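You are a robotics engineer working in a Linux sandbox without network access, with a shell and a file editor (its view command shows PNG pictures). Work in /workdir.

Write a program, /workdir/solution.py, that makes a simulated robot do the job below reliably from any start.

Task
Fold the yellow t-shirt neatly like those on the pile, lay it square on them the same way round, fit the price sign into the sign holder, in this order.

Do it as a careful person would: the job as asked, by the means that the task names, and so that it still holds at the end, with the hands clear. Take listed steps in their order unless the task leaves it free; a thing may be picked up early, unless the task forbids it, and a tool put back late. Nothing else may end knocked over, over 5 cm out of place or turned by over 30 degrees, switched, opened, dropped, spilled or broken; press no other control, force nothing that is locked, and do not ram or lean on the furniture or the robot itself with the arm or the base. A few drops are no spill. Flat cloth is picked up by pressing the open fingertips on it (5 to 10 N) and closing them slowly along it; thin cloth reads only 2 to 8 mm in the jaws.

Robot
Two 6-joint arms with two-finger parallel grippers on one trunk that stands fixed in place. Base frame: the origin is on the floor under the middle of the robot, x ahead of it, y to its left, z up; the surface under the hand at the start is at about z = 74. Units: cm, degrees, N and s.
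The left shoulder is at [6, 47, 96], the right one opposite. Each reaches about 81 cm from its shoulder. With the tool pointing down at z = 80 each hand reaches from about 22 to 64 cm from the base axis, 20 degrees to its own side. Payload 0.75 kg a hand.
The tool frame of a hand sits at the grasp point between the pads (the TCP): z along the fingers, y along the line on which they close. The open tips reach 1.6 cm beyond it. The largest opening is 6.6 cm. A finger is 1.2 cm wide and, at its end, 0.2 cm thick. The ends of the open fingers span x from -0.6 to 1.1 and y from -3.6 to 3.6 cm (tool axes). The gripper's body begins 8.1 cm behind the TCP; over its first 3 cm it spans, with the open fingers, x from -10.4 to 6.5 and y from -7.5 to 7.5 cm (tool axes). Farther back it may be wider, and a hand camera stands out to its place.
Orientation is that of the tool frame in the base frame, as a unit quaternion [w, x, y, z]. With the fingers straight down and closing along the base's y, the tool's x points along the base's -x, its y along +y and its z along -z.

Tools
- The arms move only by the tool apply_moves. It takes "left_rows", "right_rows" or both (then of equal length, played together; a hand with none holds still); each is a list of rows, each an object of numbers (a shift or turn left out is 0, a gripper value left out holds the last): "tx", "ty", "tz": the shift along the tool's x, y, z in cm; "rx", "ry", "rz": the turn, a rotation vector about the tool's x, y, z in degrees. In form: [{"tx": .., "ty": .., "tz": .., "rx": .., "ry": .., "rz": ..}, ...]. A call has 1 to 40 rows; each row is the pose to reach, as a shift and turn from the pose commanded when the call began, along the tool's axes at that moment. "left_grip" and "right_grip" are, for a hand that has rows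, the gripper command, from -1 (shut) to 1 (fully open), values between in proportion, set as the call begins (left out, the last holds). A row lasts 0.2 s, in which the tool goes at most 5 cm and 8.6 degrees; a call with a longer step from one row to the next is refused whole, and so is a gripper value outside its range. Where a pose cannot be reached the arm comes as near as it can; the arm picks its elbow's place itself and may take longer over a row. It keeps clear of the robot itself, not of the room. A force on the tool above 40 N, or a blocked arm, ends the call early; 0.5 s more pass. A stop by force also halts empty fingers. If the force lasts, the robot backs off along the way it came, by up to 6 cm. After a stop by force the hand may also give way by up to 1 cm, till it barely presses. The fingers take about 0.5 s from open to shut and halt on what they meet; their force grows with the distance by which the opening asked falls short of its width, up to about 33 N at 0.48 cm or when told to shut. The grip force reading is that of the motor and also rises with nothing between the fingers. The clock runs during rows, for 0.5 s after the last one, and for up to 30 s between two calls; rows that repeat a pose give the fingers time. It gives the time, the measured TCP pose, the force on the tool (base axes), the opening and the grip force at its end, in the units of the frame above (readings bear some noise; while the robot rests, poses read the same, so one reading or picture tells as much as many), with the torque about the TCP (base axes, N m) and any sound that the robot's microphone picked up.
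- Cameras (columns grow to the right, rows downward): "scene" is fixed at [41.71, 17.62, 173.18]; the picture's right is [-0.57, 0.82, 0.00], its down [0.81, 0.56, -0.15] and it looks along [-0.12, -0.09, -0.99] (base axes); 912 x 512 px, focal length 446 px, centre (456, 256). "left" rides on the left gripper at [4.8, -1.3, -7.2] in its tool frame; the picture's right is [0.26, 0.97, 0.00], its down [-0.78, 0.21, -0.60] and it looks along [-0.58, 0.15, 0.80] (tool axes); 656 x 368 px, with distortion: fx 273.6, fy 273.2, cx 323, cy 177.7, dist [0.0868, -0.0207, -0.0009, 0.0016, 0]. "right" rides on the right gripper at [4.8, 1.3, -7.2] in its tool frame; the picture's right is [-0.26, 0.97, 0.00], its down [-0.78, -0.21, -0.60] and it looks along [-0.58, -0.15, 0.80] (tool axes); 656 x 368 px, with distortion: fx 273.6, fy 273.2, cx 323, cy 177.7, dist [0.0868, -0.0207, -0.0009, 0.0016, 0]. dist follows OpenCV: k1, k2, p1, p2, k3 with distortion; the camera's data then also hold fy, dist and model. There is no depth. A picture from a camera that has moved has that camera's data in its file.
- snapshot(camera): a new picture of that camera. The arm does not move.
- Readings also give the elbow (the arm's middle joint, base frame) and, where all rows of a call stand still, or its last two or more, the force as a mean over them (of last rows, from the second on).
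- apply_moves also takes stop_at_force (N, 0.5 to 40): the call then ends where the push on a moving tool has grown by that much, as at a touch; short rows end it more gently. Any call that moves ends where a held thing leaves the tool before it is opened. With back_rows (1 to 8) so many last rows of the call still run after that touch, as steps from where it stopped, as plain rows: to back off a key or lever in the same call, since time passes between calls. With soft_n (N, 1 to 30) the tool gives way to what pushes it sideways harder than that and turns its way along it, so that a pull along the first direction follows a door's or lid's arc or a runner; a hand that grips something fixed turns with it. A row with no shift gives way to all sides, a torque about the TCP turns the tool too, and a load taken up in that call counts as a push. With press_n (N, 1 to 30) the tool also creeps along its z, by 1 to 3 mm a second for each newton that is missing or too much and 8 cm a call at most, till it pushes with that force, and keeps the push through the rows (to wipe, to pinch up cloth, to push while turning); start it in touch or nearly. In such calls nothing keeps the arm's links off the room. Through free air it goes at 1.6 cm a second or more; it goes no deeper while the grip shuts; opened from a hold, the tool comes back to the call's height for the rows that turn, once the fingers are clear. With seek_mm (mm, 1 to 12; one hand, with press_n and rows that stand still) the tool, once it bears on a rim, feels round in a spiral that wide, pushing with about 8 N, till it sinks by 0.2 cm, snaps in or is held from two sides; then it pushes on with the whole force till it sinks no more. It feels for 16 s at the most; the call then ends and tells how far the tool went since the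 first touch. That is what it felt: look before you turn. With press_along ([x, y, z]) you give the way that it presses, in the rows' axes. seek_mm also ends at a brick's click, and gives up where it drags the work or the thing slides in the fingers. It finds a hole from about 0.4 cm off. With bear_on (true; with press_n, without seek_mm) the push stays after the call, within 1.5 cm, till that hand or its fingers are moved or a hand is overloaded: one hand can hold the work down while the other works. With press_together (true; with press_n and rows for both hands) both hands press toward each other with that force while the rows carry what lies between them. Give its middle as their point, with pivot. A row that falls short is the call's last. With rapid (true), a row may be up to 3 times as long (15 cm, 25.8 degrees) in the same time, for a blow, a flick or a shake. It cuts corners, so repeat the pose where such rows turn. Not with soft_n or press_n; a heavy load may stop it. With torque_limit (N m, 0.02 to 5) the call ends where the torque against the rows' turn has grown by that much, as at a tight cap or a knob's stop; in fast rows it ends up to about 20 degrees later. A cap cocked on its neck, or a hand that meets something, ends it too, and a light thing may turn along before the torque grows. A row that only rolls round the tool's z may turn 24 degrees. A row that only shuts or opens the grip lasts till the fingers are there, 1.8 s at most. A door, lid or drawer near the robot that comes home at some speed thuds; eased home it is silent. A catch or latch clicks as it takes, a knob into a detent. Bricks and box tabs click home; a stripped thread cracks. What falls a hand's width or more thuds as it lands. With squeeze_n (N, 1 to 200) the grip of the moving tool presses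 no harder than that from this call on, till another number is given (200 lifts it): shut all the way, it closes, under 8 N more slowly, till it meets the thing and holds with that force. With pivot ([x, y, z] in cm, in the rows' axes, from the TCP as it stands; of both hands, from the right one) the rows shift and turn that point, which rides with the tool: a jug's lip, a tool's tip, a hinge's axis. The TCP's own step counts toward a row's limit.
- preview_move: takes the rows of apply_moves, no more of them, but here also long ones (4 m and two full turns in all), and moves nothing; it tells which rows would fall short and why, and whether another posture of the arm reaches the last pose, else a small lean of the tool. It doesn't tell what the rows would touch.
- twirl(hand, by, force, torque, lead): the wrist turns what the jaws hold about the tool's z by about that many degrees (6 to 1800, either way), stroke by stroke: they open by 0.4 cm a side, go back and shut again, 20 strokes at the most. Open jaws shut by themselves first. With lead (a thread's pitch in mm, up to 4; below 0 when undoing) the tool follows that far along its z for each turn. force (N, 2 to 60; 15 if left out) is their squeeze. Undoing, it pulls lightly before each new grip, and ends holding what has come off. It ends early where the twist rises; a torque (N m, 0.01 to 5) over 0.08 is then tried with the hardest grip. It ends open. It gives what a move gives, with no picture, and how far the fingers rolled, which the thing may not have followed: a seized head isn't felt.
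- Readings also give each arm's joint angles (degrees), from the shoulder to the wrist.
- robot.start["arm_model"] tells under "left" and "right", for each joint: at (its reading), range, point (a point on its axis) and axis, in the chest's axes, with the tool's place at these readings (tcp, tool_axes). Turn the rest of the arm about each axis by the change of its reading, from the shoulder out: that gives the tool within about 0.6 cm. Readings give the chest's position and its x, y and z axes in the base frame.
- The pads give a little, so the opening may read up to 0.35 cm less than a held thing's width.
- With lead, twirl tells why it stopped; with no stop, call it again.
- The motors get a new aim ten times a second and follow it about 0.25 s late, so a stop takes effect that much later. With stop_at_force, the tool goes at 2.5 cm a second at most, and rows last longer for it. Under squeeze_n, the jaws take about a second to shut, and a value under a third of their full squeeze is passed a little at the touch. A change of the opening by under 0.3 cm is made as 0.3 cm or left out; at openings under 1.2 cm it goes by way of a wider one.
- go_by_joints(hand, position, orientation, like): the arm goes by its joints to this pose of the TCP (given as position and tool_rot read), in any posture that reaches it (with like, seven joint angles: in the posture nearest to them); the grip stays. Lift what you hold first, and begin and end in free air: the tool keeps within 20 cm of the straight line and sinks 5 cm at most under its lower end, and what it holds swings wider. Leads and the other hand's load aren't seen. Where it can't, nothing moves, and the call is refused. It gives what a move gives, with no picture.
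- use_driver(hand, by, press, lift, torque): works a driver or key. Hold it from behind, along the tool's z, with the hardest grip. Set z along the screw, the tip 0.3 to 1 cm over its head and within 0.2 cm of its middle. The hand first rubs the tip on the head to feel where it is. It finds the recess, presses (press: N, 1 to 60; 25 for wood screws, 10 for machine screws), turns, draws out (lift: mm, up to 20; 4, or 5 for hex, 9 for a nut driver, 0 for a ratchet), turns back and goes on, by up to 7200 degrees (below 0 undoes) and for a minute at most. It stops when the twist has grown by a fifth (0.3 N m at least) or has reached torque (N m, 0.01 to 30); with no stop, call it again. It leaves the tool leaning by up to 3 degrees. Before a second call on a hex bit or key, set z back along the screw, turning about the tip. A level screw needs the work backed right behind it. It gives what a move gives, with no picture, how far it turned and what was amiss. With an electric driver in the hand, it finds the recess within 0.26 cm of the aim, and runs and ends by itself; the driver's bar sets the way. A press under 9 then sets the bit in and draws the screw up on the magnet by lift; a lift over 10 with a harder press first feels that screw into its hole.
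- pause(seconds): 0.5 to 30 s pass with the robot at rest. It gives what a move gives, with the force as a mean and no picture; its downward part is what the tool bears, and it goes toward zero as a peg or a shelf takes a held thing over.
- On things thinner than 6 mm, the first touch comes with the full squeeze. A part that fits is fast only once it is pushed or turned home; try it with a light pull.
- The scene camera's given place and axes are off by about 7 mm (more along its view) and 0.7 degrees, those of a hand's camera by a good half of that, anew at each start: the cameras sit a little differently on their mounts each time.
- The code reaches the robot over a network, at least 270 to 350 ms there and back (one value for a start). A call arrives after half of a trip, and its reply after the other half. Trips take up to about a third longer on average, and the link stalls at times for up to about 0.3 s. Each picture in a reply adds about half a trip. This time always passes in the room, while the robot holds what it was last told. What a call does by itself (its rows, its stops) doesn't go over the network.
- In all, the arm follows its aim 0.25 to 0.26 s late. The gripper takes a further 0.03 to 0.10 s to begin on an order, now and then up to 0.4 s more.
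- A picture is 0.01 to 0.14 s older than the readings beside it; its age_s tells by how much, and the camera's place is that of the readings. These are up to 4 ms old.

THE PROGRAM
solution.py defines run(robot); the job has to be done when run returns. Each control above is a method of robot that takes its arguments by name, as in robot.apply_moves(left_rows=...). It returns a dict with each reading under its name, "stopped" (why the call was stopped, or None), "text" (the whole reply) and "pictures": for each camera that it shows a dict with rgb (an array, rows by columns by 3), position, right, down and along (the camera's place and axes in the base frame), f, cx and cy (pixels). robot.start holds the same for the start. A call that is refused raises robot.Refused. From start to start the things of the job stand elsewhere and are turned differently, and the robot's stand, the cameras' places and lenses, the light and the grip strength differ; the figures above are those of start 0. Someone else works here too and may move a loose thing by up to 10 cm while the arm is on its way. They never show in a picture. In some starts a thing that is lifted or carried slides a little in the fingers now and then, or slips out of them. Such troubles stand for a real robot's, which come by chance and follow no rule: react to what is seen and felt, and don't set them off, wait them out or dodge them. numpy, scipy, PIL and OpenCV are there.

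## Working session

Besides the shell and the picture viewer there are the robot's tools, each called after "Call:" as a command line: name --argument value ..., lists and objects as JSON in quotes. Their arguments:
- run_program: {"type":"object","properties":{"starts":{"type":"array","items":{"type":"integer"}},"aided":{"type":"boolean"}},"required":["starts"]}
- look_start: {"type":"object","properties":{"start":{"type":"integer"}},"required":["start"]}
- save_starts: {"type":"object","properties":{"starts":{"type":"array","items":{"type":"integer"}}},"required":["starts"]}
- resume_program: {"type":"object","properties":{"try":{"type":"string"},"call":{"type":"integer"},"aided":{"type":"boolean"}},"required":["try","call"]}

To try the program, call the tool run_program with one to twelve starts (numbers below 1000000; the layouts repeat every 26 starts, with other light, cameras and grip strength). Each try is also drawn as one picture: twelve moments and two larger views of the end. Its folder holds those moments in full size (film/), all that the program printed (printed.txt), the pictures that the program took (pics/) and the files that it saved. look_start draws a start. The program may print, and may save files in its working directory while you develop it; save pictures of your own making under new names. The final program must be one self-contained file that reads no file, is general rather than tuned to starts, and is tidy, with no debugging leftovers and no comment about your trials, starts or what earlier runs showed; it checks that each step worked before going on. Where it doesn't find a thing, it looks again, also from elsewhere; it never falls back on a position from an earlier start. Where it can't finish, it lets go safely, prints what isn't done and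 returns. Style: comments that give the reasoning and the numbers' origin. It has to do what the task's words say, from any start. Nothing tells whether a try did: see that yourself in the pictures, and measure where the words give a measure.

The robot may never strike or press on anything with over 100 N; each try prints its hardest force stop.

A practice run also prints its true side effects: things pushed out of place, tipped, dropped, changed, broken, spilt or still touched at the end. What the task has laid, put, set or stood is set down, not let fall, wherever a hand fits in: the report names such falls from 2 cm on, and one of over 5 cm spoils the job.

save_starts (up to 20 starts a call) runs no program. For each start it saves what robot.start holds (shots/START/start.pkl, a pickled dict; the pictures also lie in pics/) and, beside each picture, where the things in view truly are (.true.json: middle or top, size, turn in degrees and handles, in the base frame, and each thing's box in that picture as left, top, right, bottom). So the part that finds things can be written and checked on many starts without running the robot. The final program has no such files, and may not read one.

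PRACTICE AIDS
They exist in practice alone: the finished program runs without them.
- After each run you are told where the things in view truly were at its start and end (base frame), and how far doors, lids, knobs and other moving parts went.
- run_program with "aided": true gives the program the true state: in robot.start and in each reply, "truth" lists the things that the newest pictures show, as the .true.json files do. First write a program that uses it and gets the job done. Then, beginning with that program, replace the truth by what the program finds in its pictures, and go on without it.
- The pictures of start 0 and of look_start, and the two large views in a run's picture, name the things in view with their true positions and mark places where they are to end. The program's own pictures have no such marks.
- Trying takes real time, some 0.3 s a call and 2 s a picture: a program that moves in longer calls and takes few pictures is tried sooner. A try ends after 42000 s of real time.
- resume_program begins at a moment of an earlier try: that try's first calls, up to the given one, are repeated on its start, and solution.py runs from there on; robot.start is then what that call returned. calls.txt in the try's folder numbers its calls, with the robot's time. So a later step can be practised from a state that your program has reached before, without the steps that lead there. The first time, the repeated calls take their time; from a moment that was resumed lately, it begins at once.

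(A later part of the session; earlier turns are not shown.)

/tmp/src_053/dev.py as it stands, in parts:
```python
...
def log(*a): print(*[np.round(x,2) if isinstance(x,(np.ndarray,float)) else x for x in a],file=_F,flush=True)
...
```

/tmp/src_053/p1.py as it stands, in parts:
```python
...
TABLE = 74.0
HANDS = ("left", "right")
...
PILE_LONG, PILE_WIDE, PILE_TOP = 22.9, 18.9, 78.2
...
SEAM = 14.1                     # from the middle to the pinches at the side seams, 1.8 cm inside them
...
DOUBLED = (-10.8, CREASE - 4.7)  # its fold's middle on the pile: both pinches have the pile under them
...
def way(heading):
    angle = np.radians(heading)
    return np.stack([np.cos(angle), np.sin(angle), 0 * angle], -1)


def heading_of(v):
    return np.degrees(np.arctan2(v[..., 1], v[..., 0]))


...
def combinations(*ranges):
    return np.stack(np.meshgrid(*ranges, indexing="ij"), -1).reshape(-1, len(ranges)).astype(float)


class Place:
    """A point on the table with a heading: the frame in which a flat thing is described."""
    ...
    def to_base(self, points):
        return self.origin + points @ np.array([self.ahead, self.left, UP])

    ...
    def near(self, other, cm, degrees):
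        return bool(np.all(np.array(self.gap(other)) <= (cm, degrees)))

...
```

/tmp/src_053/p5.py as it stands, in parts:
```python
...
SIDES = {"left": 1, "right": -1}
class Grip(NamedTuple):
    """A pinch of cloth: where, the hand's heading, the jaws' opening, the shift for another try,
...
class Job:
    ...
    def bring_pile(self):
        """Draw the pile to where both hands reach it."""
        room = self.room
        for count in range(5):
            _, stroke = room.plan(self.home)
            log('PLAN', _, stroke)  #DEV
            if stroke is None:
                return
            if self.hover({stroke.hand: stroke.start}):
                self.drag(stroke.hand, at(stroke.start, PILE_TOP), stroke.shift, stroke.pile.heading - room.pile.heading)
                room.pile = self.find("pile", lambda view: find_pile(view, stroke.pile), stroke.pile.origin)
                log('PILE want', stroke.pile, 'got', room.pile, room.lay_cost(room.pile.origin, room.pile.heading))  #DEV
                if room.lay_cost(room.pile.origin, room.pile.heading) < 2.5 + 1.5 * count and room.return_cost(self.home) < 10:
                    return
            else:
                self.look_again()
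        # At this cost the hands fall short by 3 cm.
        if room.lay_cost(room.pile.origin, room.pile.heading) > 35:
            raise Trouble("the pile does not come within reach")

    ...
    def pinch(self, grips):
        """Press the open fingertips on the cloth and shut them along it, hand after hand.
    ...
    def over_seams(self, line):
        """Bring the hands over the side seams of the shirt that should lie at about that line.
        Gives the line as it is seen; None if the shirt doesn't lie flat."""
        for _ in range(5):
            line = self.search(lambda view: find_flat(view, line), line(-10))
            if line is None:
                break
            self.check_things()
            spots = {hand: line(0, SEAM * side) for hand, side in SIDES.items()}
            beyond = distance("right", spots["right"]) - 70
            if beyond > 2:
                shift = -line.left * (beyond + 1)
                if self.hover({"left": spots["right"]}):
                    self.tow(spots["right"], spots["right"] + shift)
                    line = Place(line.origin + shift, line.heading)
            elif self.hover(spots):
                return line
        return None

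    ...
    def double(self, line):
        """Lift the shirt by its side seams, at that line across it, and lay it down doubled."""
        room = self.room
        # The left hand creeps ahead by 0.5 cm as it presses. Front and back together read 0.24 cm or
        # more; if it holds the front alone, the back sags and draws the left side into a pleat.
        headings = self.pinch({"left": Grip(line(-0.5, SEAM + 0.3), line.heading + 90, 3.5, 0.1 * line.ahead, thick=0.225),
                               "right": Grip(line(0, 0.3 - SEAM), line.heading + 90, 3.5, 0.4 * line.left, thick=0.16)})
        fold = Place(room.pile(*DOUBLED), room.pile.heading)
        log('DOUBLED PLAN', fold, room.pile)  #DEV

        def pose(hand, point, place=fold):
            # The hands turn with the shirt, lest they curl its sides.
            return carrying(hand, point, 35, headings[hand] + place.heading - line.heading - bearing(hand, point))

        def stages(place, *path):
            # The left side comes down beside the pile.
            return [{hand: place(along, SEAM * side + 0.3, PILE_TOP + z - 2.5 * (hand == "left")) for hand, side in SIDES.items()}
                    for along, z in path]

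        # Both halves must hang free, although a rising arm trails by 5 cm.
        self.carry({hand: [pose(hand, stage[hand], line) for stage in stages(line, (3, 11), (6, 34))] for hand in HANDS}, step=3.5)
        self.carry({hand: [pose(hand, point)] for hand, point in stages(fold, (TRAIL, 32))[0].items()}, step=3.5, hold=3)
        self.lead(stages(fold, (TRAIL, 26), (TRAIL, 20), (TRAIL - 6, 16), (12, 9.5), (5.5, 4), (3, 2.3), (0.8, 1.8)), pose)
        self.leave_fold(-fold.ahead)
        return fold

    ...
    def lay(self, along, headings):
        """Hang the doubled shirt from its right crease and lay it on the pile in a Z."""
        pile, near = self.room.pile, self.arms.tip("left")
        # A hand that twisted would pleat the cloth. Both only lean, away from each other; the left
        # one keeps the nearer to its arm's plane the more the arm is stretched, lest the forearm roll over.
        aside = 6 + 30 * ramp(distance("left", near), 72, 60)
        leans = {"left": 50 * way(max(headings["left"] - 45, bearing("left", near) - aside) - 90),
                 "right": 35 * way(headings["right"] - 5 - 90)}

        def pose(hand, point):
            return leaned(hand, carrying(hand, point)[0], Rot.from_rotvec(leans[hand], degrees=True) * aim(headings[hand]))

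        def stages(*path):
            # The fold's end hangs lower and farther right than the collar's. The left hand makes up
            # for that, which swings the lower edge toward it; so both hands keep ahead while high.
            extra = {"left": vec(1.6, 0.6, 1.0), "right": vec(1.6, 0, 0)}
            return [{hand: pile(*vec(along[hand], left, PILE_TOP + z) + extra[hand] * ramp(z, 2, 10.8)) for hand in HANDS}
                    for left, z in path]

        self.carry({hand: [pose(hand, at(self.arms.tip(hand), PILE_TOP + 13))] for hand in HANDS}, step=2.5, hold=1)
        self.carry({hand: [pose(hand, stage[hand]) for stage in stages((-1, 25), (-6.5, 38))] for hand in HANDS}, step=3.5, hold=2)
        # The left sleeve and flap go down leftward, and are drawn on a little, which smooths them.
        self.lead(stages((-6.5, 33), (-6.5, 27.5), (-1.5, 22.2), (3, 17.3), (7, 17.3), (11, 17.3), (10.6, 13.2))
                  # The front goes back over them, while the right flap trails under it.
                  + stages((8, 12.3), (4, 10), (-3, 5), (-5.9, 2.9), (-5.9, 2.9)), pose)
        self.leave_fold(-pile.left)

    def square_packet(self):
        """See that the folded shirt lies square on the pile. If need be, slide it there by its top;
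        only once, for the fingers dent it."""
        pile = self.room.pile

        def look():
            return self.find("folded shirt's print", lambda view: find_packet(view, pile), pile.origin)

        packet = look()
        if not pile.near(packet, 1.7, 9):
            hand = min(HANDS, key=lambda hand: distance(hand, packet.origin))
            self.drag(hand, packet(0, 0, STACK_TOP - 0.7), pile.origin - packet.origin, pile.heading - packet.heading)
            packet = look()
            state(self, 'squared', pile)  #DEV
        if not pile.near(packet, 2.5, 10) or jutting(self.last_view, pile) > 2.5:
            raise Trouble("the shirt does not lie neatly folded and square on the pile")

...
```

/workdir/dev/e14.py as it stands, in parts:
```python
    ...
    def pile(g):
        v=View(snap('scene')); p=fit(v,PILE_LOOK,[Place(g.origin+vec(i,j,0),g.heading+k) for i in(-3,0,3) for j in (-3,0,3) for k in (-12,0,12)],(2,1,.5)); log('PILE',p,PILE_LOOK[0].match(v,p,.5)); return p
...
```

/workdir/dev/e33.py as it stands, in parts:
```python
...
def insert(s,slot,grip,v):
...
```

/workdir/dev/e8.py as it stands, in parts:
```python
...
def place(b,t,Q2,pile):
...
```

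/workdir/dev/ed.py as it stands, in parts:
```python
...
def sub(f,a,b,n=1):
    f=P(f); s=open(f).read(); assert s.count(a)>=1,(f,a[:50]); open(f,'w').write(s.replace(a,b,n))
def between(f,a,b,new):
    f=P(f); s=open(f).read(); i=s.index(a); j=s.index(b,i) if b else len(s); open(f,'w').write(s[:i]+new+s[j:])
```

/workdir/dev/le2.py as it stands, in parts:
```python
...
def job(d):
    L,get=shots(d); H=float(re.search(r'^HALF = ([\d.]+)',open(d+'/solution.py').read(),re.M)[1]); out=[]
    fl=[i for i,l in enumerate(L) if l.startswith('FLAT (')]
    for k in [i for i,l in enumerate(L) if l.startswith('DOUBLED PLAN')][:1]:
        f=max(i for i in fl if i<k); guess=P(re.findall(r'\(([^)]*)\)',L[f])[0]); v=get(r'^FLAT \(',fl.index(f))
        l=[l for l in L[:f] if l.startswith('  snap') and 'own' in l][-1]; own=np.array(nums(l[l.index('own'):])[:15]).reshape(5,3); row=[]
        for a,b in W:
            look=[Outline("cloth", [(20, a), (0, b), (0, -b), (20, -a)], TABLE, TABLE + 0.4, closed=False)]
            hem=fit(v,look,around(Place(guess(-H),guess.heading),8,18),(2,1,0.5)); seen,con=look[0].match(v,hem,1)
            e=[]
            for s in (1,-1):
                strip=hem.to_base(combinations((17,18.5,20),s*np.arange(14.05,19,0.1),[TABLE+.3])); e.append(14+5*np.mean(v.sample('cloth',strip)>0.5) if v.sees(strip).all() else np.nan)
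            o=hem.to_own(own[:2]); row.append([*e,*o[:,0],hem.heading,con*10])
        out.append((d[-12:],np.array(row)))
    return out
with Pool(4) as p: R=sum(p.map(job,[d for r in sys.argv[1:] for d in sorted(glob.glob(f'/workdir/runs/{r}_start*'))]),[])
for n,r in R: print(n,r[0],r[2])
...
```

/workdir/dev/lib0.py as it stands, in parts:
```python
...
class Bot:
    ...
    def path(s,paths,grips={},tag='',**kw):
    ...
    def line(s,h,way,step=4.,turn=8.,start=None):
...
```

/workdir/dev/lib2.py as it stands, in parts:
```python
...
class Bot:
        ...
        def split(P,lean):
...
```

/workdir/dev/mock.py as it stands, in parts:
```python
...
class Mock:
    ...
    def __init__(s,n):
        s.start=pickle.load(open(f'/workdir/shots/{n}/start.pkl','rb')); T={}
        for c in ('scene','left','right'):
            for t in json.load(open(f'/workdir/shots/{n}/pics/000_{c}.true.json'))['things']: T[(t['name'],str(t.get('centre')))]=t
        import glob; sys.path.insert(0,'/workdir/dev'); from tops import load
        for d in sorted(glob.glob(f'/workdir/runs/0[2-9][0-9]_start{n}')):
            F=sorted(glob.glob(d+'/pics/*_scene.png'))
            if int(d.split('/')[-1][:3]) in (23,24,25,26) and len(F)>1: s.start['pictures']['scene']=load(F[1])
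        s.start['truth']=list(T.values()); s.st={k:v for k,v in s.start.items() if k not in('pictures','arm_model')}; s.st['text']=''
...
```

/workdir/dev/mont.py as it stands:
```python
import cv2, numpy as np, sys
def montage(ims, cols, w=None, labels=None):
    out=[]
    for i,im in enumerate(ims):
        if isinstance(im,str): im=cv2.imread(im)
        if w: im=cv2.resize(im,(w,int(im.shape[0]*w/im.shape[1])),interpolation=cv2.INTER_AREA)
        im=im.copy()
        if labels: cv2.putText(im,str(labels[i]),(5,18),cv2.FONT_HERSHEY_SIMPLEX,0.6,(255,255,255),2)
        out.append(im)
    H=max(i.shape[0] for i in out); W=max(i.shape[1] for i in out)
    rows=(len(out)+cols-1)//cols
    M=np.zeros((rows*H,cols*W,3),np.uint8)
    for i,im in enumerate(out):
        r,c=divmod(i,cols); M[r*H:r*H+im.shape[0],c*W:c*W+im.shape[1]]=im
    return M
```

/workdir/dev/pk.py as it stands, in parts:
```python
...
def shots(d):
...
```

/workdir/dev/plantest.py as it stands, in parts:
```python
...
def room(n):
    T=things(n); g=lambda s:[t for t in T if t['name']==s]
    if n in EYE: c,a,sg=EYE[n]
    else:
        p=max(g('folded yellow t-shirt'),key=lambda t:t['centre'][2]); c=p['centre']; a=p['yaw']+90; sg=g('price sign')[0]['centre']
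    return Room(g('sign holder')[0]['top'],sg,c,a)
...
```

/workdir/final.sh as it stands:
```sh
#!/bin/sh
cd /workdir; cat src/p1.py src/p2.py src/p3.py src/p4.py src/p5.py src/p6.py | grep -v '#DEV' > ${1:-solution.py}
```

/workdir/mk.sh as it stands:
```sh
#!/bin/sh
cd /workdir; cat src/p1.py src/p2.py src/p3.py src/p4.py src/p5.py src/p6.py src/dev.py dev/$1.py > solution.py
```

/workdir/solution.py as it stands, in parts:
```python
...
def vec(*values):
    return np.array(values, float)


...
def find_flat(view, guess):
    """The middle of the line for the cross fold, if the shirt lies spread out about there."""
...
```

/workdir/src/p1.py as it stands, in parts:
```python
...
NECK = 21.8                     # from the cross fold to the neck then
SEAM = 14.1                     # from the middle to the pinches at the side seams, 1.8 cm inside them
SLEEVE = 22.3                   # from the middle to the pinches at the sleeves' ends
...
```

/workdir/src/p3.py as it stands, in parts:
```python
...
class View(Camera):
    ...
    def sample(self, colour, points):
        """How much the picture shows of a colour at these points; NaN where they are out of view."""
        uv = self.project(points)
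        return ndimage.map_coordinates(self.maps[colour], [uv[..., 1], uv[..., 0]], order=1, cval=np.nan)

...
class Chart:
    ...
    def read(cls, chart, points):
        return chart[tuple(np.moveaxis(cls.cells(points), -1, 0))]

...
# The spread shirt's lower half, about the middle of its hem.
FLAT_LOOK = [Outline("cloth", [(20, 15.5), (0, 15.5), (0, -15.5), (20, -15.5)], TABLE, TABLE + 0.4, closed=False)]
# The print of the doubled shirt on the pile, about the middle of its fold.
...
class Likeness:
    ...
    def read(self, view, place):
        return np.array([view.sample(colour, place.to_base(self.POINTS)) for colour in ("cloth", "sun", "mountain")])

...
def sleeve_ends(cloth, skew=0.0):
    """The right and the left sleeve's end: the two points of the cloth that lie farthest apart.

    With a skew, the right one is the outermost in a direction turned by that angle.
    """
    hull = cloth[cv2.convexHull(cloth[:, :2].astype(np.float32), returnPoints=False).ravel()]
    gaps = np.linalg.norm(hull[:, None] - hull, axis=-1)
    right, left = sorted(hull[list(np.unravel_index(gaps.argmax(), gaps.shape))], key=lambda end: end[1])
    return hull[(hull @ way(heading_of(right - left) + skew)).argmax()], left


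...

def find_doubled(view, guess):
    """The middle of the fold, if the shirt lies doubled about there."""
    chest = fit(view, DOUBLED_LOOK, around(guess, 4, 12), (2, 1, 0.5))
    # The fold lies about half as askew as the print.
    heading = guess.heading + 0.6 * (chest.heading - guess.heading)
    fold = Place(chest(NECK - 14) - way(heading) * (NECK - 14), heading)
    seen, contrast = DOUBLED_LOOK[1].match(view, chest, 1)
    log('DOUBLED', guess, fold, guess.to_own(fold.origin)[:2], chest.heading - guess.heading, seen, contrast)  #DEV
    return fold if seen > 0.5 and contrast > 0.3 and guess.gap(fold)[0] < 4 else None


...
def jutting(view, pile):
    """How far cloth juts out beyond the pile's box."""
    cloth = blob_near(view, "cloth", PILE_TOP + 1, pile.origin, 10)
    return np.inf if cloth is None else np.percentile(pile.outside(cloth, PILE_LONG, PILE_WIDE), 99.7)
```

```bash
cd /workdir && python3 - <<'EOF'
import sys; sys.path.insert(0,'dev')
from ed import *
sub('p3','[(20, 15.5), (0, 15.5), (0, -15.5), (20, -15.5)]','[(20, 16.1), (0, 15.9), (0, -15.9), (20, -16.1)]')
sub('p1','SEAM = 14.1                     # from the middle to the pinches at the side seams, 1.8 cm inside them',
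         'SEAM = 14.1                     # from the middle to the pinches at the side seams, 2.1 cm inside them')
sub('p3','''    With a skew, the right one is the outermost in a direction turned by that angle.
''','''    With a skew, the right one is the outermost in a direction turned by that angle. The left one is
    sought a little toward the robot, so that the shoulder isn't taken for it.
''')
sub('p3','''    return hull[(hull @ way(heading_of(right - left) + skew)).argmax()], left
''','''    return [hull[(hull @ way(heading_of(right - left) + turn)).argmax()] for turn in (skew, 190)]
''')
s=open('src/p3.py').read(); i=s.index('def find_doubled')
s=s[:i]+'''def side_seams(view, line):
    """How far the left and the right side seam are from the middle of that line: 16.3 cm, or less
    where they bulge. They are looked at below the sleeves."""
    strips = [line.to_base(combinations((-5, -3.5, -2), side * np.arange(14.85, 16.3, 0.1), [TABLE + 0.3])) for side in (1, -1)]
    return [16.3 - 1.5 * np.mean(view.sample("cloth", strip) < 0.5) for strip in strips]


'''+s[i:]
open('src/p3.py','w').write(s)
between('p5','''        room = self.room
        # The left hand creeps ahead''','''        fold = Place(room.pile(*DOUBLED)''','''        room, (left, right) = self.room, side_seams(self.last_view, line)
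        log('SEAMS', left, right)  #DEV
        # The outer fingers must stand on the cloth, or they gather too little of it. A full hold reads
        # 0.24 cm or more; with a thin one, the back sags and draws the left side into a pleat.
        across = {"left": left - 2.55, "right": 2.1 - right}
        # The left hand creeps ahead by 0.5 cm as it presses.
        headings = self.pinch({"left": Grip(line(-0.5, across["left"]), line.heading + 90, 3.5, -0.6 * line.left, thick=0.225),
                               "right": Grip(line(0, across["right"]), line.heading + 90, 3.5, 0.6 * line.left, thick=0.16)})
''')
sub('p5','place(along, SEAM * side + 0.3, PILE_TOP + z - 2.5 * (hand == "left")) for hand, side in SIDES.items()}','place(along, across[hand] + 0.6, PILE_TOP + z - 2.5 * (hand == "left")) for hand in HANDS}')
sub('p5','if beyond > 2:','if beyond > 2.6:')
sub('p5','(-1.5, 22.2), (3, 17.3), (7, 17.3), (11, 17.3), (10.6, 13.2))','(-1.7, 22.2), (2.7, 17.3), (6.7, 17.3), (10.7, 17.3), (10.3, 13.2))')
sub('p5','stages((8, 12.3), (4, 10), (-3, 5), (-5.9, 2.9), (-5.9, 2.9))','stages((7.7, 12.3), (3.7, 10), (-3.3, 5), (-6.2, 2.9), (-6.2, 2.9))')
sub('p5','        if not pile.near(packet, 1.7, 9):\n','        if not pile.near(packet, 1.7, 9) or (jutting(self.last_view, pile) > 2.2 and not pile.near(packet, 1, 4)):\n')
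EOF
diff /tmp/src_053/p5.py src/p5.py; ./mk.sh e31; rm -f /tmp/mock/log.txt; ERR=1 timeout 500 python3 dev/mock.py 19 | tail; grep -E "^(SEAMS|FLAT|HEAP|TROUBLE|PACKET|Traceback)" /tmp/mock/log.txt | head
```

```text
476c476
<             if beyond > 2:
---
>             if beyond > 2.6:
520,524c520,527
<         room = self.room
<         # The left hand creeps ahead by 0.5 cm as it presses. Front and back together read 0.24 cm or
<         # more; if it holds the front alone, the back sags and draws the left side into a pleat.
<         headings = self.pinch({"left": Grip(line(-0.5, SEAM + 0.3), line.heading + 90, 3.5, 0.1 * line.ahead, thick=0.225),
<                                "right": Grip(line(0, 0.3 - SEAM), line.heading + 90, 3.5, 0.4 * line.left, thick=0.16)})
---
>         room, (left, right) = self.room, side_seams(self.last_view, line)
>         log('SEAMS', left, right)  #DEV
>         # The outer fingers must stand on the cloth, or they gather too little of it. A full hold reads
>         # 0.24 cm or more; with a thin one, the back sags and draws the left side into a pleat.
>         across = {"left": left - 2.55, "right": 2.1 - right}
>         # The left hand creeps ahead by 0.5 cm as it presses.
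>         headings = self.pinch({"left": Grip(line(-0.5, across["left"]), line.heading + 90, 3.5, -0.6 * line.left, thick=0.225),
>                                "right": Grip(line(0, across["right"]), line.heading + 90, 3.5, 0.6 * line.left, thick=0.16)})
534c537
<             return [{hand: place(along, SEAM * side + 0.3, PILE_TOP + z - 2.5 * (hand == "left")) for hand, side in SIDES.items()}
---
>             return [{hand: place(along, across[hand] + 0.6, PILE_TOP + z - 2.5 * (hand == "left")) for hand in HANDS}
622c625
<         self.lead(stages((-6.5, 33), (-6.5, 27.5), (-1.5, 22.2), (3, 17.3), (7, 17.3), (11, 17.3), (10.6, 13.2))
---
>         self.lead(stages((-6.5, 33), (-6.5, 27.5), (-1.7, 22.2), (2.7, 17.3), (6.7, 17.3), (10.7, 17.3), (10.3, 13.2))
624c627
<                   + stages((8, 12.3), (4, 10), (-3, 5), (-5.9, 2.9), (-5.9, 2.9)), pose)
---
>                   + stages((7.7, 12.3), (3.7, 10), (-3.3, 5), (-6.2, 2.9), (-6.2, 2.9)), pose)
636c639
<         if not pile.near(packet, 1.7, 9):
---
>         if not pile.near(packet, 1.7, 9) or (jutting(self.last_view, pile) > 2.2 and not pile.near(packet, 1, 4)):
Not done: folding the t-shirt onto the pile; the shirt does not lie neatly folded and square on the pile.
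Not done: fitting the price sign; the sign does not go into the slot.
19 ok 617.5 []
HEAP 308.44 [60.72 19.76  0.  ] [64.79  9.07  0.  ] [54.76 28.93  0.  ] -9.0 3.44 [43. 16.  0.]
HEAP 308.44 [46.15 27.    0.  ] [43. 16.  0.] [46.86 37.91  0.  ] -0.65 13.08 [43. 16.  0.]
HEAP 308.44 [46.15 27.    0.  ] [43. 16.  0.] [46.86 37.91  0.  ] -0.65 13.08 [43. 16.  0.]
FLAT PLAN (42.4 39.2 h-50.0)
SEAMS 14.8 14.8
PACKET [ 0.65 -4.13] 33.77 0.51441115
PACKET [ 0.65 -4.13] 33.77 0.51441115
TROUBLE the shirt does not lie neatly folded and square on the pile
TROUBLE the sign does not go into the slot
```

```bash
cd /workdir && python3 - <<'EOF'
import sys; sys.path.insert(0,'/workdir/dev')
from pk import *
def P(t): t=t.replace('h','').split(); return Place(vec(*map(float,t[:2])),float(t[2]))
o=[]
for r in ('053','043'):
  for d in sorted(glob.glob(f'/workdir/runs/{r}_start*')):
    L,get=shots(d); l=next(l for l in L if l.startswith('FLAT (')); g=P(re.findall(r'\(([^)]*)\)',l)[0]); v=get(r'^FLAT \(')
    line=find_flat(v,g); o.append((d[-3:],line and np.round(side_seams(v,line),1).tolist()))
print(o)
EOF
rm -rf /tmp/src_054; cp -r src /tmp/src_054; ./final.sh; python3 dev/lint.py solution.py; wc -l solution.py; grep -n -i -E "log\(|state\(|cheat|peek|inspect|\.force\(|spoil|TRUTH|open\(|start [0-9]|run [0-9]|trial" solution.py; ERR=1 timeout 500 python3 dev/mock.py 19 | tail -3; cp solution.py keep/solution_054.py
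```

```text
[('210', [16.2, 16.0]), ('212', [16.3, 16.2]), ('231', [16.3, 15.8]), ('233', [16.2, 15.9]), ('235', [15.6, 16.0]), ('242', [16.0, 16.1]), ('244', [16.2, 16.0]), ('246', [16.3, 16.1]), ('249', None), ('302', [16.3, 15.9]), ('304', [16.2, 15.9]), ('305', [16.3, 16.1]), ('157', [15.9, 16.0]), ('158', [16.3, 16.2]), ('160', [16.3, 16.1]), ('161', [16.3, 16.1]), ('169', [16.3, 16.2]), ('172', [16.2, 16.1]), ('173', [16.3, 16.1]), ('174', [15.1, 15.8]), ('175', [16.3, 16.0]), ('180', [16.2, 15.9]), ('181', [16.3, 16.2]), ('199', [16.3, 16.0])]
unused top set() unused methods set()
longest 143 lines 2022
2022 solution.py
462:        r, g, b = np.moveaxis(np.log(rgb + 4), -1, 0)
Not done: folding the t-shirt onto the pile; the shirt does not lie neatly folded and square on the pile.
Not done: fitting the price sign; the sign does not go into the slot.
19 ok 617.5 []
```

Call:
run_program --starts '[309,311,312,313,314,315,316,317,318,319,320,321]'

```text
start 309: the program ran to its end; ended at 519 s after 290 calls; force stops 0; side effects: none; picture: runs/054_start309/film.png
truly, at the start (base frame, cm): yellow t-shirt middle [57.9, 29.6, 77.2], its own corners (two of the hem, then the upper outer ends) [[49.6, 29.2, 74.2], [56.7, 30.1, 74.2], [61.4, 18.7, 74.1], [53.1, 37.7, 74.1]], the middle of its top edge [65.3, 26.2, 74.5], 19% lying open; price sign middle [46.4, -18.3, 76.5], turned -68.0 degrees; sign holder top [43.5, -9.0, 74.6], turned -90.0 degrees
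truly, at the end (base frame, cm): yellow t-shirt middle [61.3, -9.0, 79.8], its own corners (two of the hem, then the upper outer ends) [[68.4, -12.8, 78.3], [71.5, -18.1, 78.3], [65.3, -6.2, 79.3], [57.9, -13.6, 78.6]], the middle of its top edge [71.1, -7.9, 79.2], 23% lying open; price sign middle [43.5, -8.9, 77.1], turned -91.0 degrees; lacquer tin middle [50.5, -56.0, 77.1], turned 0.0 degrees; lacquer tin middle [52.0, -46.0, 77.1], turned 0.0 degrees
Not done: folding the t-shirt onto the pile; the shirt does not lie neatly folded and square on the pile.

start 311: the program ran to its end; ended at 598 s after 314 calls; force stops 0; side effects: none; picture: runs/054_start311/film.png
truly, at the start (base frame, cm): yellow t-shirt middle [57.1, 24.5, 77.2], its own corners (two of the hem, then the upper outer ends) [[48.9, 25.7, 74.2], [56.0, 25.3, 74.2], [58.5, 13.2, 74.1], [54.0, 33.3, 74.1]], the middle of its top edge [63.7, 19.8, 74.5], 19% lying open; price sign middle [46.6, -17.8, 76.5], turned -70.0 degrees; sign holder top [43.5, -4.0, 74.6], turned -90.0 degrees; folded yellow t-shirt middle [64.4, -1.7, 77.1], turned -67.0 degrees; folded yellow t-shirt middle [64.1, -1.5, 75.0], turned -70.0 degrees; lacquer tin middle [51.0, -31.0, 77.1], turned 0.0 degrees
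truly, at the end (base frame, cm): yellow t-shirt middle [60.2, -1.0, 79.5], its own corners (two of the hem, then the upper outer ends) [[68.6, 3.4, 78.3], [71.3, -6.0, 78.3], [60.8, 2.7, 79.3], [64.0, -2.0, 78.9]], the middle of its top edge [70.4, 0.4, 78.9], 27% lying open; price sign middle [43.5, -3.9, 77.1], turned -90.0 degrees; sign holder top [43.5, -4.0, 74.6], turned -90.0 degrees; lacquer tin middle [50.5, -51.0, 77.1], turned 0.0 degrees; striped napkin middle [55.9, 66.3, 76.5], its own corners [[48.1, 67.8, 74.1], [52.1, 60.0, 74.2], [51.5, 57.2, 74.1], [66.1, 70.6, 75.0]], 19% lying open; lacquer tin middle [52.0, -41.0, 77.1], turned 0.0 degrees
Done: the t-shirt lies folded on the pile, and the price sign is in its holder.

start 312: the program ran to its end; ended at 393 s after 218 calls; force stops 0; side effects: none; picture: runs/054_start312/film.png
truly, at the start (base frame, cm): yellow t-shirt middle [47.8, 38.2, 77.2], its own corners (two of the hem, then the upper outer ends) [[39.8, 35.9, 74.2], [46.4, 38.4, 74.2], [53.7, 28.5, 74.1], [41.2, 44.9, 74.1]], the middle of its top edge [55.8, 36.6, 74.5], 19% lying open; price sign middle [32.0, -7.2, 76.5], turned -63.0 degrees; sign holder top [33.5, 1.0, 74.6], turned -90.0 degrees; folded yellow t-shirt middle [50.3, 3.6, 77.1], turned -86.0 degrees; folded yellow t-shirt middle [50.3, 4.1, 75.0], turned -89.0 degrees; lacquer tin middle [41.0, -26.0, 77.1], turned 0.0 degrees; lacquer tin middle [42.0, -36.0, 77.1], turned 0.0 degrees
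truly, at the end (base frame, cm): yellow t-shirt middle [51.9, 2.1, 79.4], its own corners (two of the hem, then the upper outer ends) [[62.7, 5.1, 78.3], [63.9, -2.4, 78.3], [53.4, 6.5, 79.1], [52.8, -0.2, 78.2]], the middle of its top edge [62.0, 2.4, 78.8], 28% lying open; price sign middle [33.4, 1.1, 77.1], turned -91.0 degrees; sign holder top [33.5, 1.0, 74.6], turned -90.0 degrees; lacquer tin middle [40.5, -46.0, 77.1], turned 0.0 degrees; striped napkin middle [45.9, 71.3, 76.5], its own corners [[38.0, 72.8, 74.1], [42.0, 65.0, 74.2], [41.5, 62.3, 74.1], [56.0, 75.6, 75.0]], 19% lying open; lacquer tin middle [42.0, -36.0, 77.1], turned 0.0 degrees
Done: the t-shirt lies folded on the pile, and the price sign is in its holder.

start 313: the program ran to its end; ended at 445 s after 248 calls; force stops 0; side effects: none; picture: runs/054_start313/film.png
truly, at the start (base frame, cm): yellow t-shirt middle [54.6, 22.5, 77.2], its own corners (two of the hem, then the upper outer ends) [[46.5, 24.6, 74.2], [53.6, 23.4, 74.2], [54.7, 11.1, 74.1], [52.5, 31.6, 74.1]], the middle of its top edge [60.6, 17.0, 74.5], 19% lying open; price sign middle [40.5, -13.0, 76.5], turned -100.0 degrees; sign holder top [38.5, -4.0, 74.6], turned -90.0 degrees; folded yellow t-shirt middle [57.2, -1.8, 77.1], turned -76.0 degrees; folded yellow t-shirt middle [57.1, -0.9, 75.0], turned -78.0 degrees; lacquer tin middle [46.0, -31.0, 77.1], turned 0.0 degrees; lacquer tin middle [47.0, -41.0, 77.1], turned 0.0 degrees
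truly, at the end (base frame, cm): yellow t-shirt middle [52.6, -1.0, 79.6], its own corners (two of the hem, then the upper outer ends) [[60.8, -0.5, 78.3], [62.8, -3.1, 78.3], [55.0, 2.6, 79.8], [54.7, -3.3, 78.2]], the middle of its top edge [64.1, 0.1, 78.6], 27% lying open; price sign middle [38.6, -3.9, 77.1], turned -90.0 degrees; sign holder top [38.5, -4.0, 74.6], turned -90.0 degrees; lacquer tin middle [45.5, -51.0, 77.1], turned 0.0 degrees; striped napkin middle [50.9, 66.3, 76.5], its own corners [[43.1, 67.8, 74.1], [47.1, 60.0, 74.2], [46.5, 57.2, 74.1], [61.1, 70.6, 75.0]], 19% lying open; lacquer tin middle [47.0, -41.0, 77.1], turned 0.0 degrees
Done: the t-shirt lies folded on the pile, and the price sign is in its holder.

start 314: the program ran to its end; ended at 371 s after 201 calls; force stops 0; side effects: none; picture: runs/054_start314/film.png
truly, at the start (base frame, cm): yellow t-shirt middle [53.9, 14.6, 77.2], its own corners (two of the hem, then the upper outer ends) [[45.9, 12.1, 74.2], [52.5, 14.8, 74.2], [60.0, 5.0, 74.1], [47.2, 21.2, 74.1]], the middle of its top edge [61.9, 13.2, 74.5], 19% lying open; price sign middle [37.7, -30.6, 76.5], turned -76.0 degrees; sign holder top [33.5, -19.0, 74.6], turned -90.0 degrees; folded yellow t-shirt middle [55.6, -19.7, 77.1], turned -88.0 degrees; folded yellow t-shirt middle [55.5, -19.4, 75.0], turned -91.0 degrees
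truly, at the end (base frame, cm): yellow t-shirt middle [46.5, -2.6, 75.4], its own corners (two of the hem, then the upper outer ends) [[54.2, 15.1, 74.2], [46.3, 4.6, 74.2], [24.9, -3.8, 74.6], [67.0, -6.0, 75.7]], the middle of its top edge [47.5, -4.1, 74.2], 42% lying open; price sign middle [33.3, -19.1, 77.1], turned -90.0 degrees; sign holder top [33.5, -19.0, 74.6], turned -90.0 degrees; lacquer tin middle [40.5, -66.0, 77.1], turned 0.0 degrees; lacquer tin middle [42.0, -56.0, 77.1], turned 0.0 degrees; lacquer tin middle [41.0, -46.0, 77.1], turned 0.0 degrees; striped napkin middle [45.9, 51.3, 76.5], its own corners [[38.1, 52.8, 74.1], [42.0, 45.0, 74.2], [41.5, 42.2, 74.1], [56.1, 55.6, 75.0]], 19% lying open
Not done: folding the t-shirt onto the pile; the fingers get no hold of the cloth.

start 315: the program ran to its end; ended at 401 s after 216 calls; force stops 0; side effects: none; picture: runs/054_start315/film.png
truly, at the start (base frame, cm): yellow t-shirt middle [61.9, 24.0, 77.2], its own corners (two of the hem, then the upper outer ends) [[53.6, 24.7, 74.2], [60.8, 24.7, 74.2], [63.8, 12.8, 74.1], [58.3, 32.6, 74.1]], the middle of its top edge [68.7, 19.6, 74.5], 19% lying open; price sign middle [35.1, -24.3, 76.5], turned -67.0 degrees; sign holder top [38.5, -14.0, 74.6], turned -90.0 degrees; folded yellow t-shirt middle [55.4, -16.3, 77.1], turned -72.0 degrees; folded yellow t-shirt middle [55.2, -15.6, 75.0], turned -75.0 degrees; lacquer tin middle [46.0, -41.0, 77.1], turned 0.0 degrees; lacquer tin middle [47.0, -51.0, 77.1], turned 0.0 degrees; striped napkin middle [50.9, 56.3, 76.5], its own corners [[43.0, 57.8, 74.1], [47.0, 50.0, 74.2], [46.5, 47.3, 74.1], [61.0, 60.6, 75.0]], 19% lying open; cinnamon tin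 middle [70.0, 45.0, 76.3], turned -90.0 degrees
truly, at the end (base frame, cm): yellow t-shirt middle [53.0, -14.1, 79.4], its own corners (two of the hem, then the upper outer ends) [[61.6, -12.6, 78.3], [63.9, -16.9, 78.9], [54.4, -9.8, 79.3], [53.8, -16.2, 79.0]], the middle of its top edge [63.4, -13.3, 79.0], 27% lying open; price sign middle [38.6, -14.0, 77.1], turned -90.0 degrees; sign holder top [38.5, -14.0, 74.6], turned -90.0 degrees; lacquer tin middle [45.5, -61.0, 77.1], turned 0.0 degrees; lacquer tin middle [47.0, -51.0, 77.1], turned 0.0 degrees; striped napkin middle [50.9, 56.3, 76.5], its own corners [[43.0, 57.8, 74.1], [47.0, 50.0, 74.2], [46.5, 47.3, 74.1], [61.0, 60.6, 75.0]], 19% lying open; lacquer tin middle [46.0, -41.0, 77.1], turned 0.0 degrees
Done: the t-shirt lies folded on the pile, and the price sign is in its holder.

start 316: the program ran to its end; ended at 599 s after 305 calls; force stops 0; side effects: none; picture: runs/054_start316/film.png
truly, at the start (base frame, cm): yellow t-shirt middle [59.2, 42.2, 77.2], its own corners (two of the hem, then the upper outer ends) [[51.1, 40.1, 74.2], [57.9, 42.5, 74.2], [64.9, 32.3, 74.1], [52.8, 49.1, 74.1]], the middle of its top edge [67.1, 40.4, 74.5], 19% lying open; price sign middle [39.5, -7.9, 76.5], turned -74.0 degrees; sign holder top [38.5, 6.0, 74.6], turned -90.0 degrees; lacquer tin middle [46.0, -21.0, 77.1], turned 0.0 degrees; lacquer tin middle [47.0, -31.0, 77.1], turned 0.0 degrees; folded yellow t-shirt middle [66.2, 11.5, 77.1], turned -86.0 degrees; folded yellow t-shirt middle [66.3, 12.0, 75.0], turned -89.0 degrees
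truly, at the end (base frame, cm): yellow t-shirt middle [65.9, 8.0, 79.5], its own corners (two of the hem, then the upper outer ends) [[75.8, 12.0, 78.4], [76.1, 7.1, 78.3], [66.0, 11.9, 79.6], [69.3, 5.0, 78.6]], the middle of its top edge [76.4, 9.4, 78.8], 29% lying open; price sign middle [38.6, 5.9, 77.1], turned -90.0 degrees; sign holder top [38.5, 6.0, 74.6], turned -90.0 degrees; striped napkin middle [50.9, 76.3, 76.5], its own corners [[43.0, 77.8, 74.1], [47.0, 70.0, 74.2], [46.5, 67.3, 74.1], [61.0, 80.6, 75.0]], 19% lying open; lacquer tin middle [45.5, -41.0, 77.1], turned 0.0 degrees
Done: the t-shirt lies folded on the pile, and the price sign is in its holder.

start 317: the program ran to its end; ended at 490 s after 262 calls; force stops 0; side effects: none; picture: runs/054_start317/film.png
truly, at the start (base frame, cm): yellow t-shirt middle [53.8, 39.2, 77.2], its own corners (two of the hem, then the upper outer ends) [[46.8, 34.7, 74.2], [52.4, 39.1, 74.2], [62.2, 31.6, 74.1], [45.6, 43.8, 74.1]], the middle of its top edge [61.9, 40.0, 74.5], 19% lying open; price sign middle [45.0, -11.0, 76.5], turned -122.0 degrees; sign holder top [38.5, 1.0, 74.6], turned -90.0 degrees; lacquer tin middle [45.5, -46.0, 77.1], turned 0.0 degrees; lacquer tin middle [47.0, -36.0, 77.1], turned 0.0 degrees; folded yellow t-shirt middle [58.0, 4.3, 77.1], turned -89.0 degrees; folded yellow t-shirt middle [57.8, 4.6, 75.0], turned -92.0 degrees
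truly, at the end (base frame, cm): yellow t-shirt middle [53.5, 5.2, 79.7], its own corners (two of the hem, then the upper outer ends) [[61.7, 3.7, 78.4], [62.8, 2.4, 78.3], [57.2, 9.8, 79.7], [55.3, 1.7, 78.3]], the middle of its top edge [64.6, 5.8, 78.6], 26% lying open; price sign middle [38.4, 1.0, 77.1], turned -90.0 degrees; sign holder top [38.5, 1.0, 74.6], turned -90.0 degrees; lacquer tin middle [45.5, -46.0, 77.1], turned 0.0 degrees; striped napkin middle [50.9, 71.3, 76.5], its own corners [[43.1, 72.8, 74.1], [47.1, 65.0, 74.2], [46.5, 62.2, 74.1], [61.1, 75.6, 75.0]], 19% lying open; lacquer tin middle [47.0, -36.0, 77.1], turned 0.0 degrees
Done: the t-shirt lies folded on the pile, and the price sign is in its holder.

start 318: the program ran to its end; ended at 418 s after 216 calls; force stops 0; side effects: none; picture: runs/054_start318/film.png
truly, at the start (base frame, cm): yellow t-shirt middle [59.9, 24.5, 77.2], its own corners (two of the hem, then the upper outer ends) [[51.6, 24.2, 74.2], [58.7, 25.1, 74.2], [63.3, 13.6, 74.1], [55.2, 32.6, 74.1]], the middle of its top edge [67.3, 21.1, 74.5], 19% lying open; price sign middle [36.8, -11.0, 76.5], turned -74.0 degrees; sign holder top [38.5, -4.0, 74.6], turned -90.0 degrees; folded yellow t-shirt middle [57.5, 2.2, 77.1], turned -90.0 degrees; lacquer tin middle [46.0, -31.0, 77.1], turned 0.0 degrees; folded yellow t-shirt middle [57.3, 2.5, 75.0], turned -92.0 degrees; lacquer tin middle [47.0, -41.0, 77.1], turned 0.0 degrees
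truly, at the end (base frame, cm): yellow t-shirt middle [55.0, 1.1, 79.8], its own corners (two of the hem, then the upper outer ends) [[64.3, -1.4, 78.3], [65.4, -1.6, 78.3], [57.8, 5.2, 79.0], [54.1, -1.9, 78.5]], the middle of its top edge [65.5, 1.5, 78.8], 25% lying open; price sign middle [38.4, -3.9, 77.1], turned -90.0 degrees; lacquer tin middle [45.5, -51.0, 77.1], turned 0.0 degrees; striped napkin middle [50.9, 66.3, 76.5], its own corners [[43.0, 67.8, 74.1], [47.0, 60.0, 74.2], [46.5, 57.3, 74.1], [61.0, 70.6, 75.0]], 19% lying open; lacquer tin middle [47.0, -41.0, 77.1], turned 0.0 degrees
Done: the t-shirt lies folded on the pile, and the price sign is in its holder.

start 319: the program ran to its end; ended at 429 s after 216 calls; force stops 0; side effects: none; picture: runs/054_start319/film.png
truly, at the start (base frame, cm): yellow t-shirt middle [61.1, 19.9, 77.2], its own corners (two of the hem, then the upper outer ends) [[53.1, 17.6, 74.2], [59.8, 20.1, 74.2], [66.9, 10.1, 74.1], [54.6, 26.6, 74.1]], the middle of its top edge [69.1, 18.2, 74.5], 19% lying open; price sign middle [34.3, -19.8, 76.5], turned -118.0 degrees; sign holder top [38.5, -14.0, 74.6], turned -90.0 degrees; folded yellow t-shirt middle [59.7, -13.0, 77.1], turned -108.0 degrees; lacquer tin middle [46.0, -41.0, 77.1], turned 0.0 degrees; folded yellow t-shirt middle [59.5, -12.5, 75.0], turned -111.0 degrees
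truly, at the end (base frame, cm): yellow t-shirt middle [57.1, -12.5, 79.5], its own corners (two of the hem, then the upper outer ends) [[64.2, -16.2, 78.3], [66.0, -20.3, 78.3], [61.4, -10.3, 79.6], [55.5, -16.4, 78.5]], the middle of its top edge [67.4, -15.2, 78.6], 27% lying open; price sign middle [38.6, -14.1, 77.1], turned -90.0 degrees; sign holder top [38.5, -14.0, 74.6], turned -90.0 degrees; lacquer tin middle [45.5, -61.0, 77.1], turned 0.0 degrees; lacquer tin middle [47.0, -51.0, 77.1], turned 0.0 degrees; striped napkin middle [50.9, 56.3, 76.5], its own corners [[43.1, 57.8, 74.1], [47.0, 50.0, 74.2], [46.5, 47.2, 74.1], [61.1, 60.6, 75.0]], 19% lying open; lacquer tin middle [46.0, -41.0, 77.1], turned 0.0 degrees
Done: the t-shirt lies folded on the pile, and the price sign is in its holder.

start 320: the program ran to its end; ended at 417 s after 227 calls; force stops 0; side effects: none; picture: runs/054_start320/film.png
truly, at the start (base frame, cm): yellow t-shirt middle [55.2, 25.8, 77.2], its own corners (two of the hem, then the upper outer ends) [[47.1, 23.6, 74.2], [53.9, 26.0, 74.2], [60.9, 15.9, 74.1], [48.8, 32.6, 74.1]], the middle of its top edge [63.1, 24.0, 74.5], 19% lying open; price sign middle [31.2, -22.5, 76.5], turned -103.0 degrees; sign holder top [33.5, -14.0, 74.6], turned -90.0 degrees; folded yellow t-shirt middle [50.3, -16.3, 77.1], turned -74.0 degrees; folded yellow t-shirt middle [50.1, -15.5, 75.0], turned -77.0 degrees; lacquer tin middle [41.0, -41.0, 77.1], turned 0.0 degrees; lacquer tin middle [42.0, -51.0, 77.1], turned 0.0 degrees
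truly, at the end (base frame, cm): yellow t-shirt middle [49.1, -15.3, 79.5], its own corners (two of the hem, then the upper outer ends) [[55.7, -16.2, 78.3], [59.8, -18.0, 78.3], [53.1, -10.8, 79.1], [47.5, -16.3, 78.3]], the middle of its top edge [60.2, -13.3, 78.6], 28% lying open; price sign middle [33.6, -14.2, 77.1], turned -90.0 degrees; sign holder top [33.5, -14.0, 74.6], turned -90.0 degrees; lacquer tin middle [40.5, -61.0, 77.1], turned 0.0 degrees; lacquer tin middle [42.0, -51.0, 77.1], turned 0.0 degrees; striped napkin middle [45.9, 56.3, 76.5], its own corners [[38.1, 57.8, 74.1], [42.0, 50.0, 74.2], [41.5, 47.2, 74.1], [56.1, 60.6, 75.0]], 19% lying open; lacquer tin middle [41.0, -41.0, 77.1], turned 0.0 degrees
Done: the t-shirt lies folded on the pile, and the price sign is in its holder.

start 321: the program ran to its end; ended at 362 s after 200 calls; force stops 0; side effects: none; picture: runs/054_start321/film.png
truly, at the start (base frame, cm): yellow t-shirt middle [61.3, 32.9, 77.2], its own corners (two of the hem, then the upper outer ends) [[53.1, 31.5, 74.2], [60.0, 33.3, 74.2], [66.1, 22.6, 74.1], [55.5, 40.3, 74.1]], the middle of its top edge [69.1, 30.4, 74.5], 19% lying open; price sign middle [34.7, -17.1, 76.5], turned -94.0 degrees; sign holder top [38.5, -4.0, 74.6], turned -90.0 degrees; folded yellow t-shirt middle [59.8, -8.0, 77.1], turned -82.0 degrees; folded yellow t-shirt middle [59.8, -7.2, 75.0], turned -85.0 degrees; lacquer tin middle [46.0, -31.0, 77.1], turned 0.0 degrees; lacquer tin middle [47.0, -41.0, 77.1], turned 0.0 degrees
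truly, at the end (base frame, cm): yellow t-shirt middle [55.0, -6.7, 79.3], its own corners (two of the hem, then the upper outer ends) [[64.2, -4.9, 78.3], [65.7, -11.5, 78.3], [56.3, -3.7, 79.0], [55.0, -8.9, 79.1]], the middle of its top edge [65.4, -6.2, 79.0], 29% lying open; price sign middle [38.5, -3.9, 77.1], turned -90.0 degrees; sign holder top [38.5, -4.0, 74.6], turned -90.0 degrees; lacquer tin middle [45.5, -51.0, 77.1], turned 0.0 degrees; striped napkin middle [50.9, 66.3, 76.5], its own corners [[43.1, 67.8, 74.1], [47.1, 60.0, 74.2], [46.5, 57.2, 74.1], [61.1, 70.6, 75.0]], 19% lying open; lacquer tin middle [47.0, -41.0, 77.1], turned 0.0 degrees
Done: the t-shirt lies folded on the pile, and the price sign is in its holder.
```

```bash
cd /workdir; cat dev/un.py; python3 dev/un.py 054 "309 311 312 313 315 316 317 318 319 320 321" end 11 4
```

```text
"""un.py run "starts" what(flat,doubled,packet,end) [scale] [cols]: pictures of an unaided run in the pile's frame."""
import sys,glob,re,json,pickle,os,numpy as np,cv2; sys.path.insert(0,'/workdir/dev')
from mont import montage
from pk import *
def V(f):
    p=load(f); v=View(p); v.rgb=p['rgb']; return v
def stages(d):
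    if os.path.exists(d+'/un.pkl'): return pickle.load(open(d+'/un.pkl','rb'))
    fs=sorted(glob.glob(d+'/pics/*_scene.png')); num=[int(f.split('/')[-1][:3]) for f in fs]
    rights=[int(f.split('/')[-1][:3]) for f in glob.glob(d+'/pics/*_right.png')]
    gaps=[i for i in range(1,len(fs)) if num[i]-num[i-1]>=20 and not any(num[i-1]<r<num[i] for r in rights)]
    out={'end':fs[-1]}
    if gaps:
        g=gaps[0]; P=None
        for k in (g-2,g-3,g-1):
            P=find_pile(V(fs[k]))
            if P: break
        out.update(pile=(P.origin,P.heading),bare=fs[k],flat=fs[g])
        if len(gaps)>1: out['doubled']=fs[gaps[1]]
        if len(gaps)>2: out['packet']=fs[gaps[-1]]
    pickle.dump(out,open(d+'/un.pkl','wb')); return out
if __name__=='__main__':
    run=sys.argv[1]; s=float(sys.argv[4]) if len(sys.argv)>4 else 11; L=[]
    for n in sys.argv[2].split():
        S=stages(f'/workdir/runs/{run}_start{n}')
        for w in sys.argv[3].split(','):
            if w not in S or 'pile' not in S: continue
            P=Place(*S['pile']); v=V(S[w])
            if w=='flat': im=rect(v,Place(P(3,22),P.heading),74.5,s/2,(36,36))
            else: im=rect(v,P,77.5 if w=='bare' else 79.8,s,(16,23 if w=='doubled' else 16))
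            L.append((im,n))
    cv2.imwrite('/workdir/view/a.jpg',montage([a for a,_ in L],int(sys.argv[5]) if len(sys.argv)>5 else 6,None,[b for _,b in L]))
```

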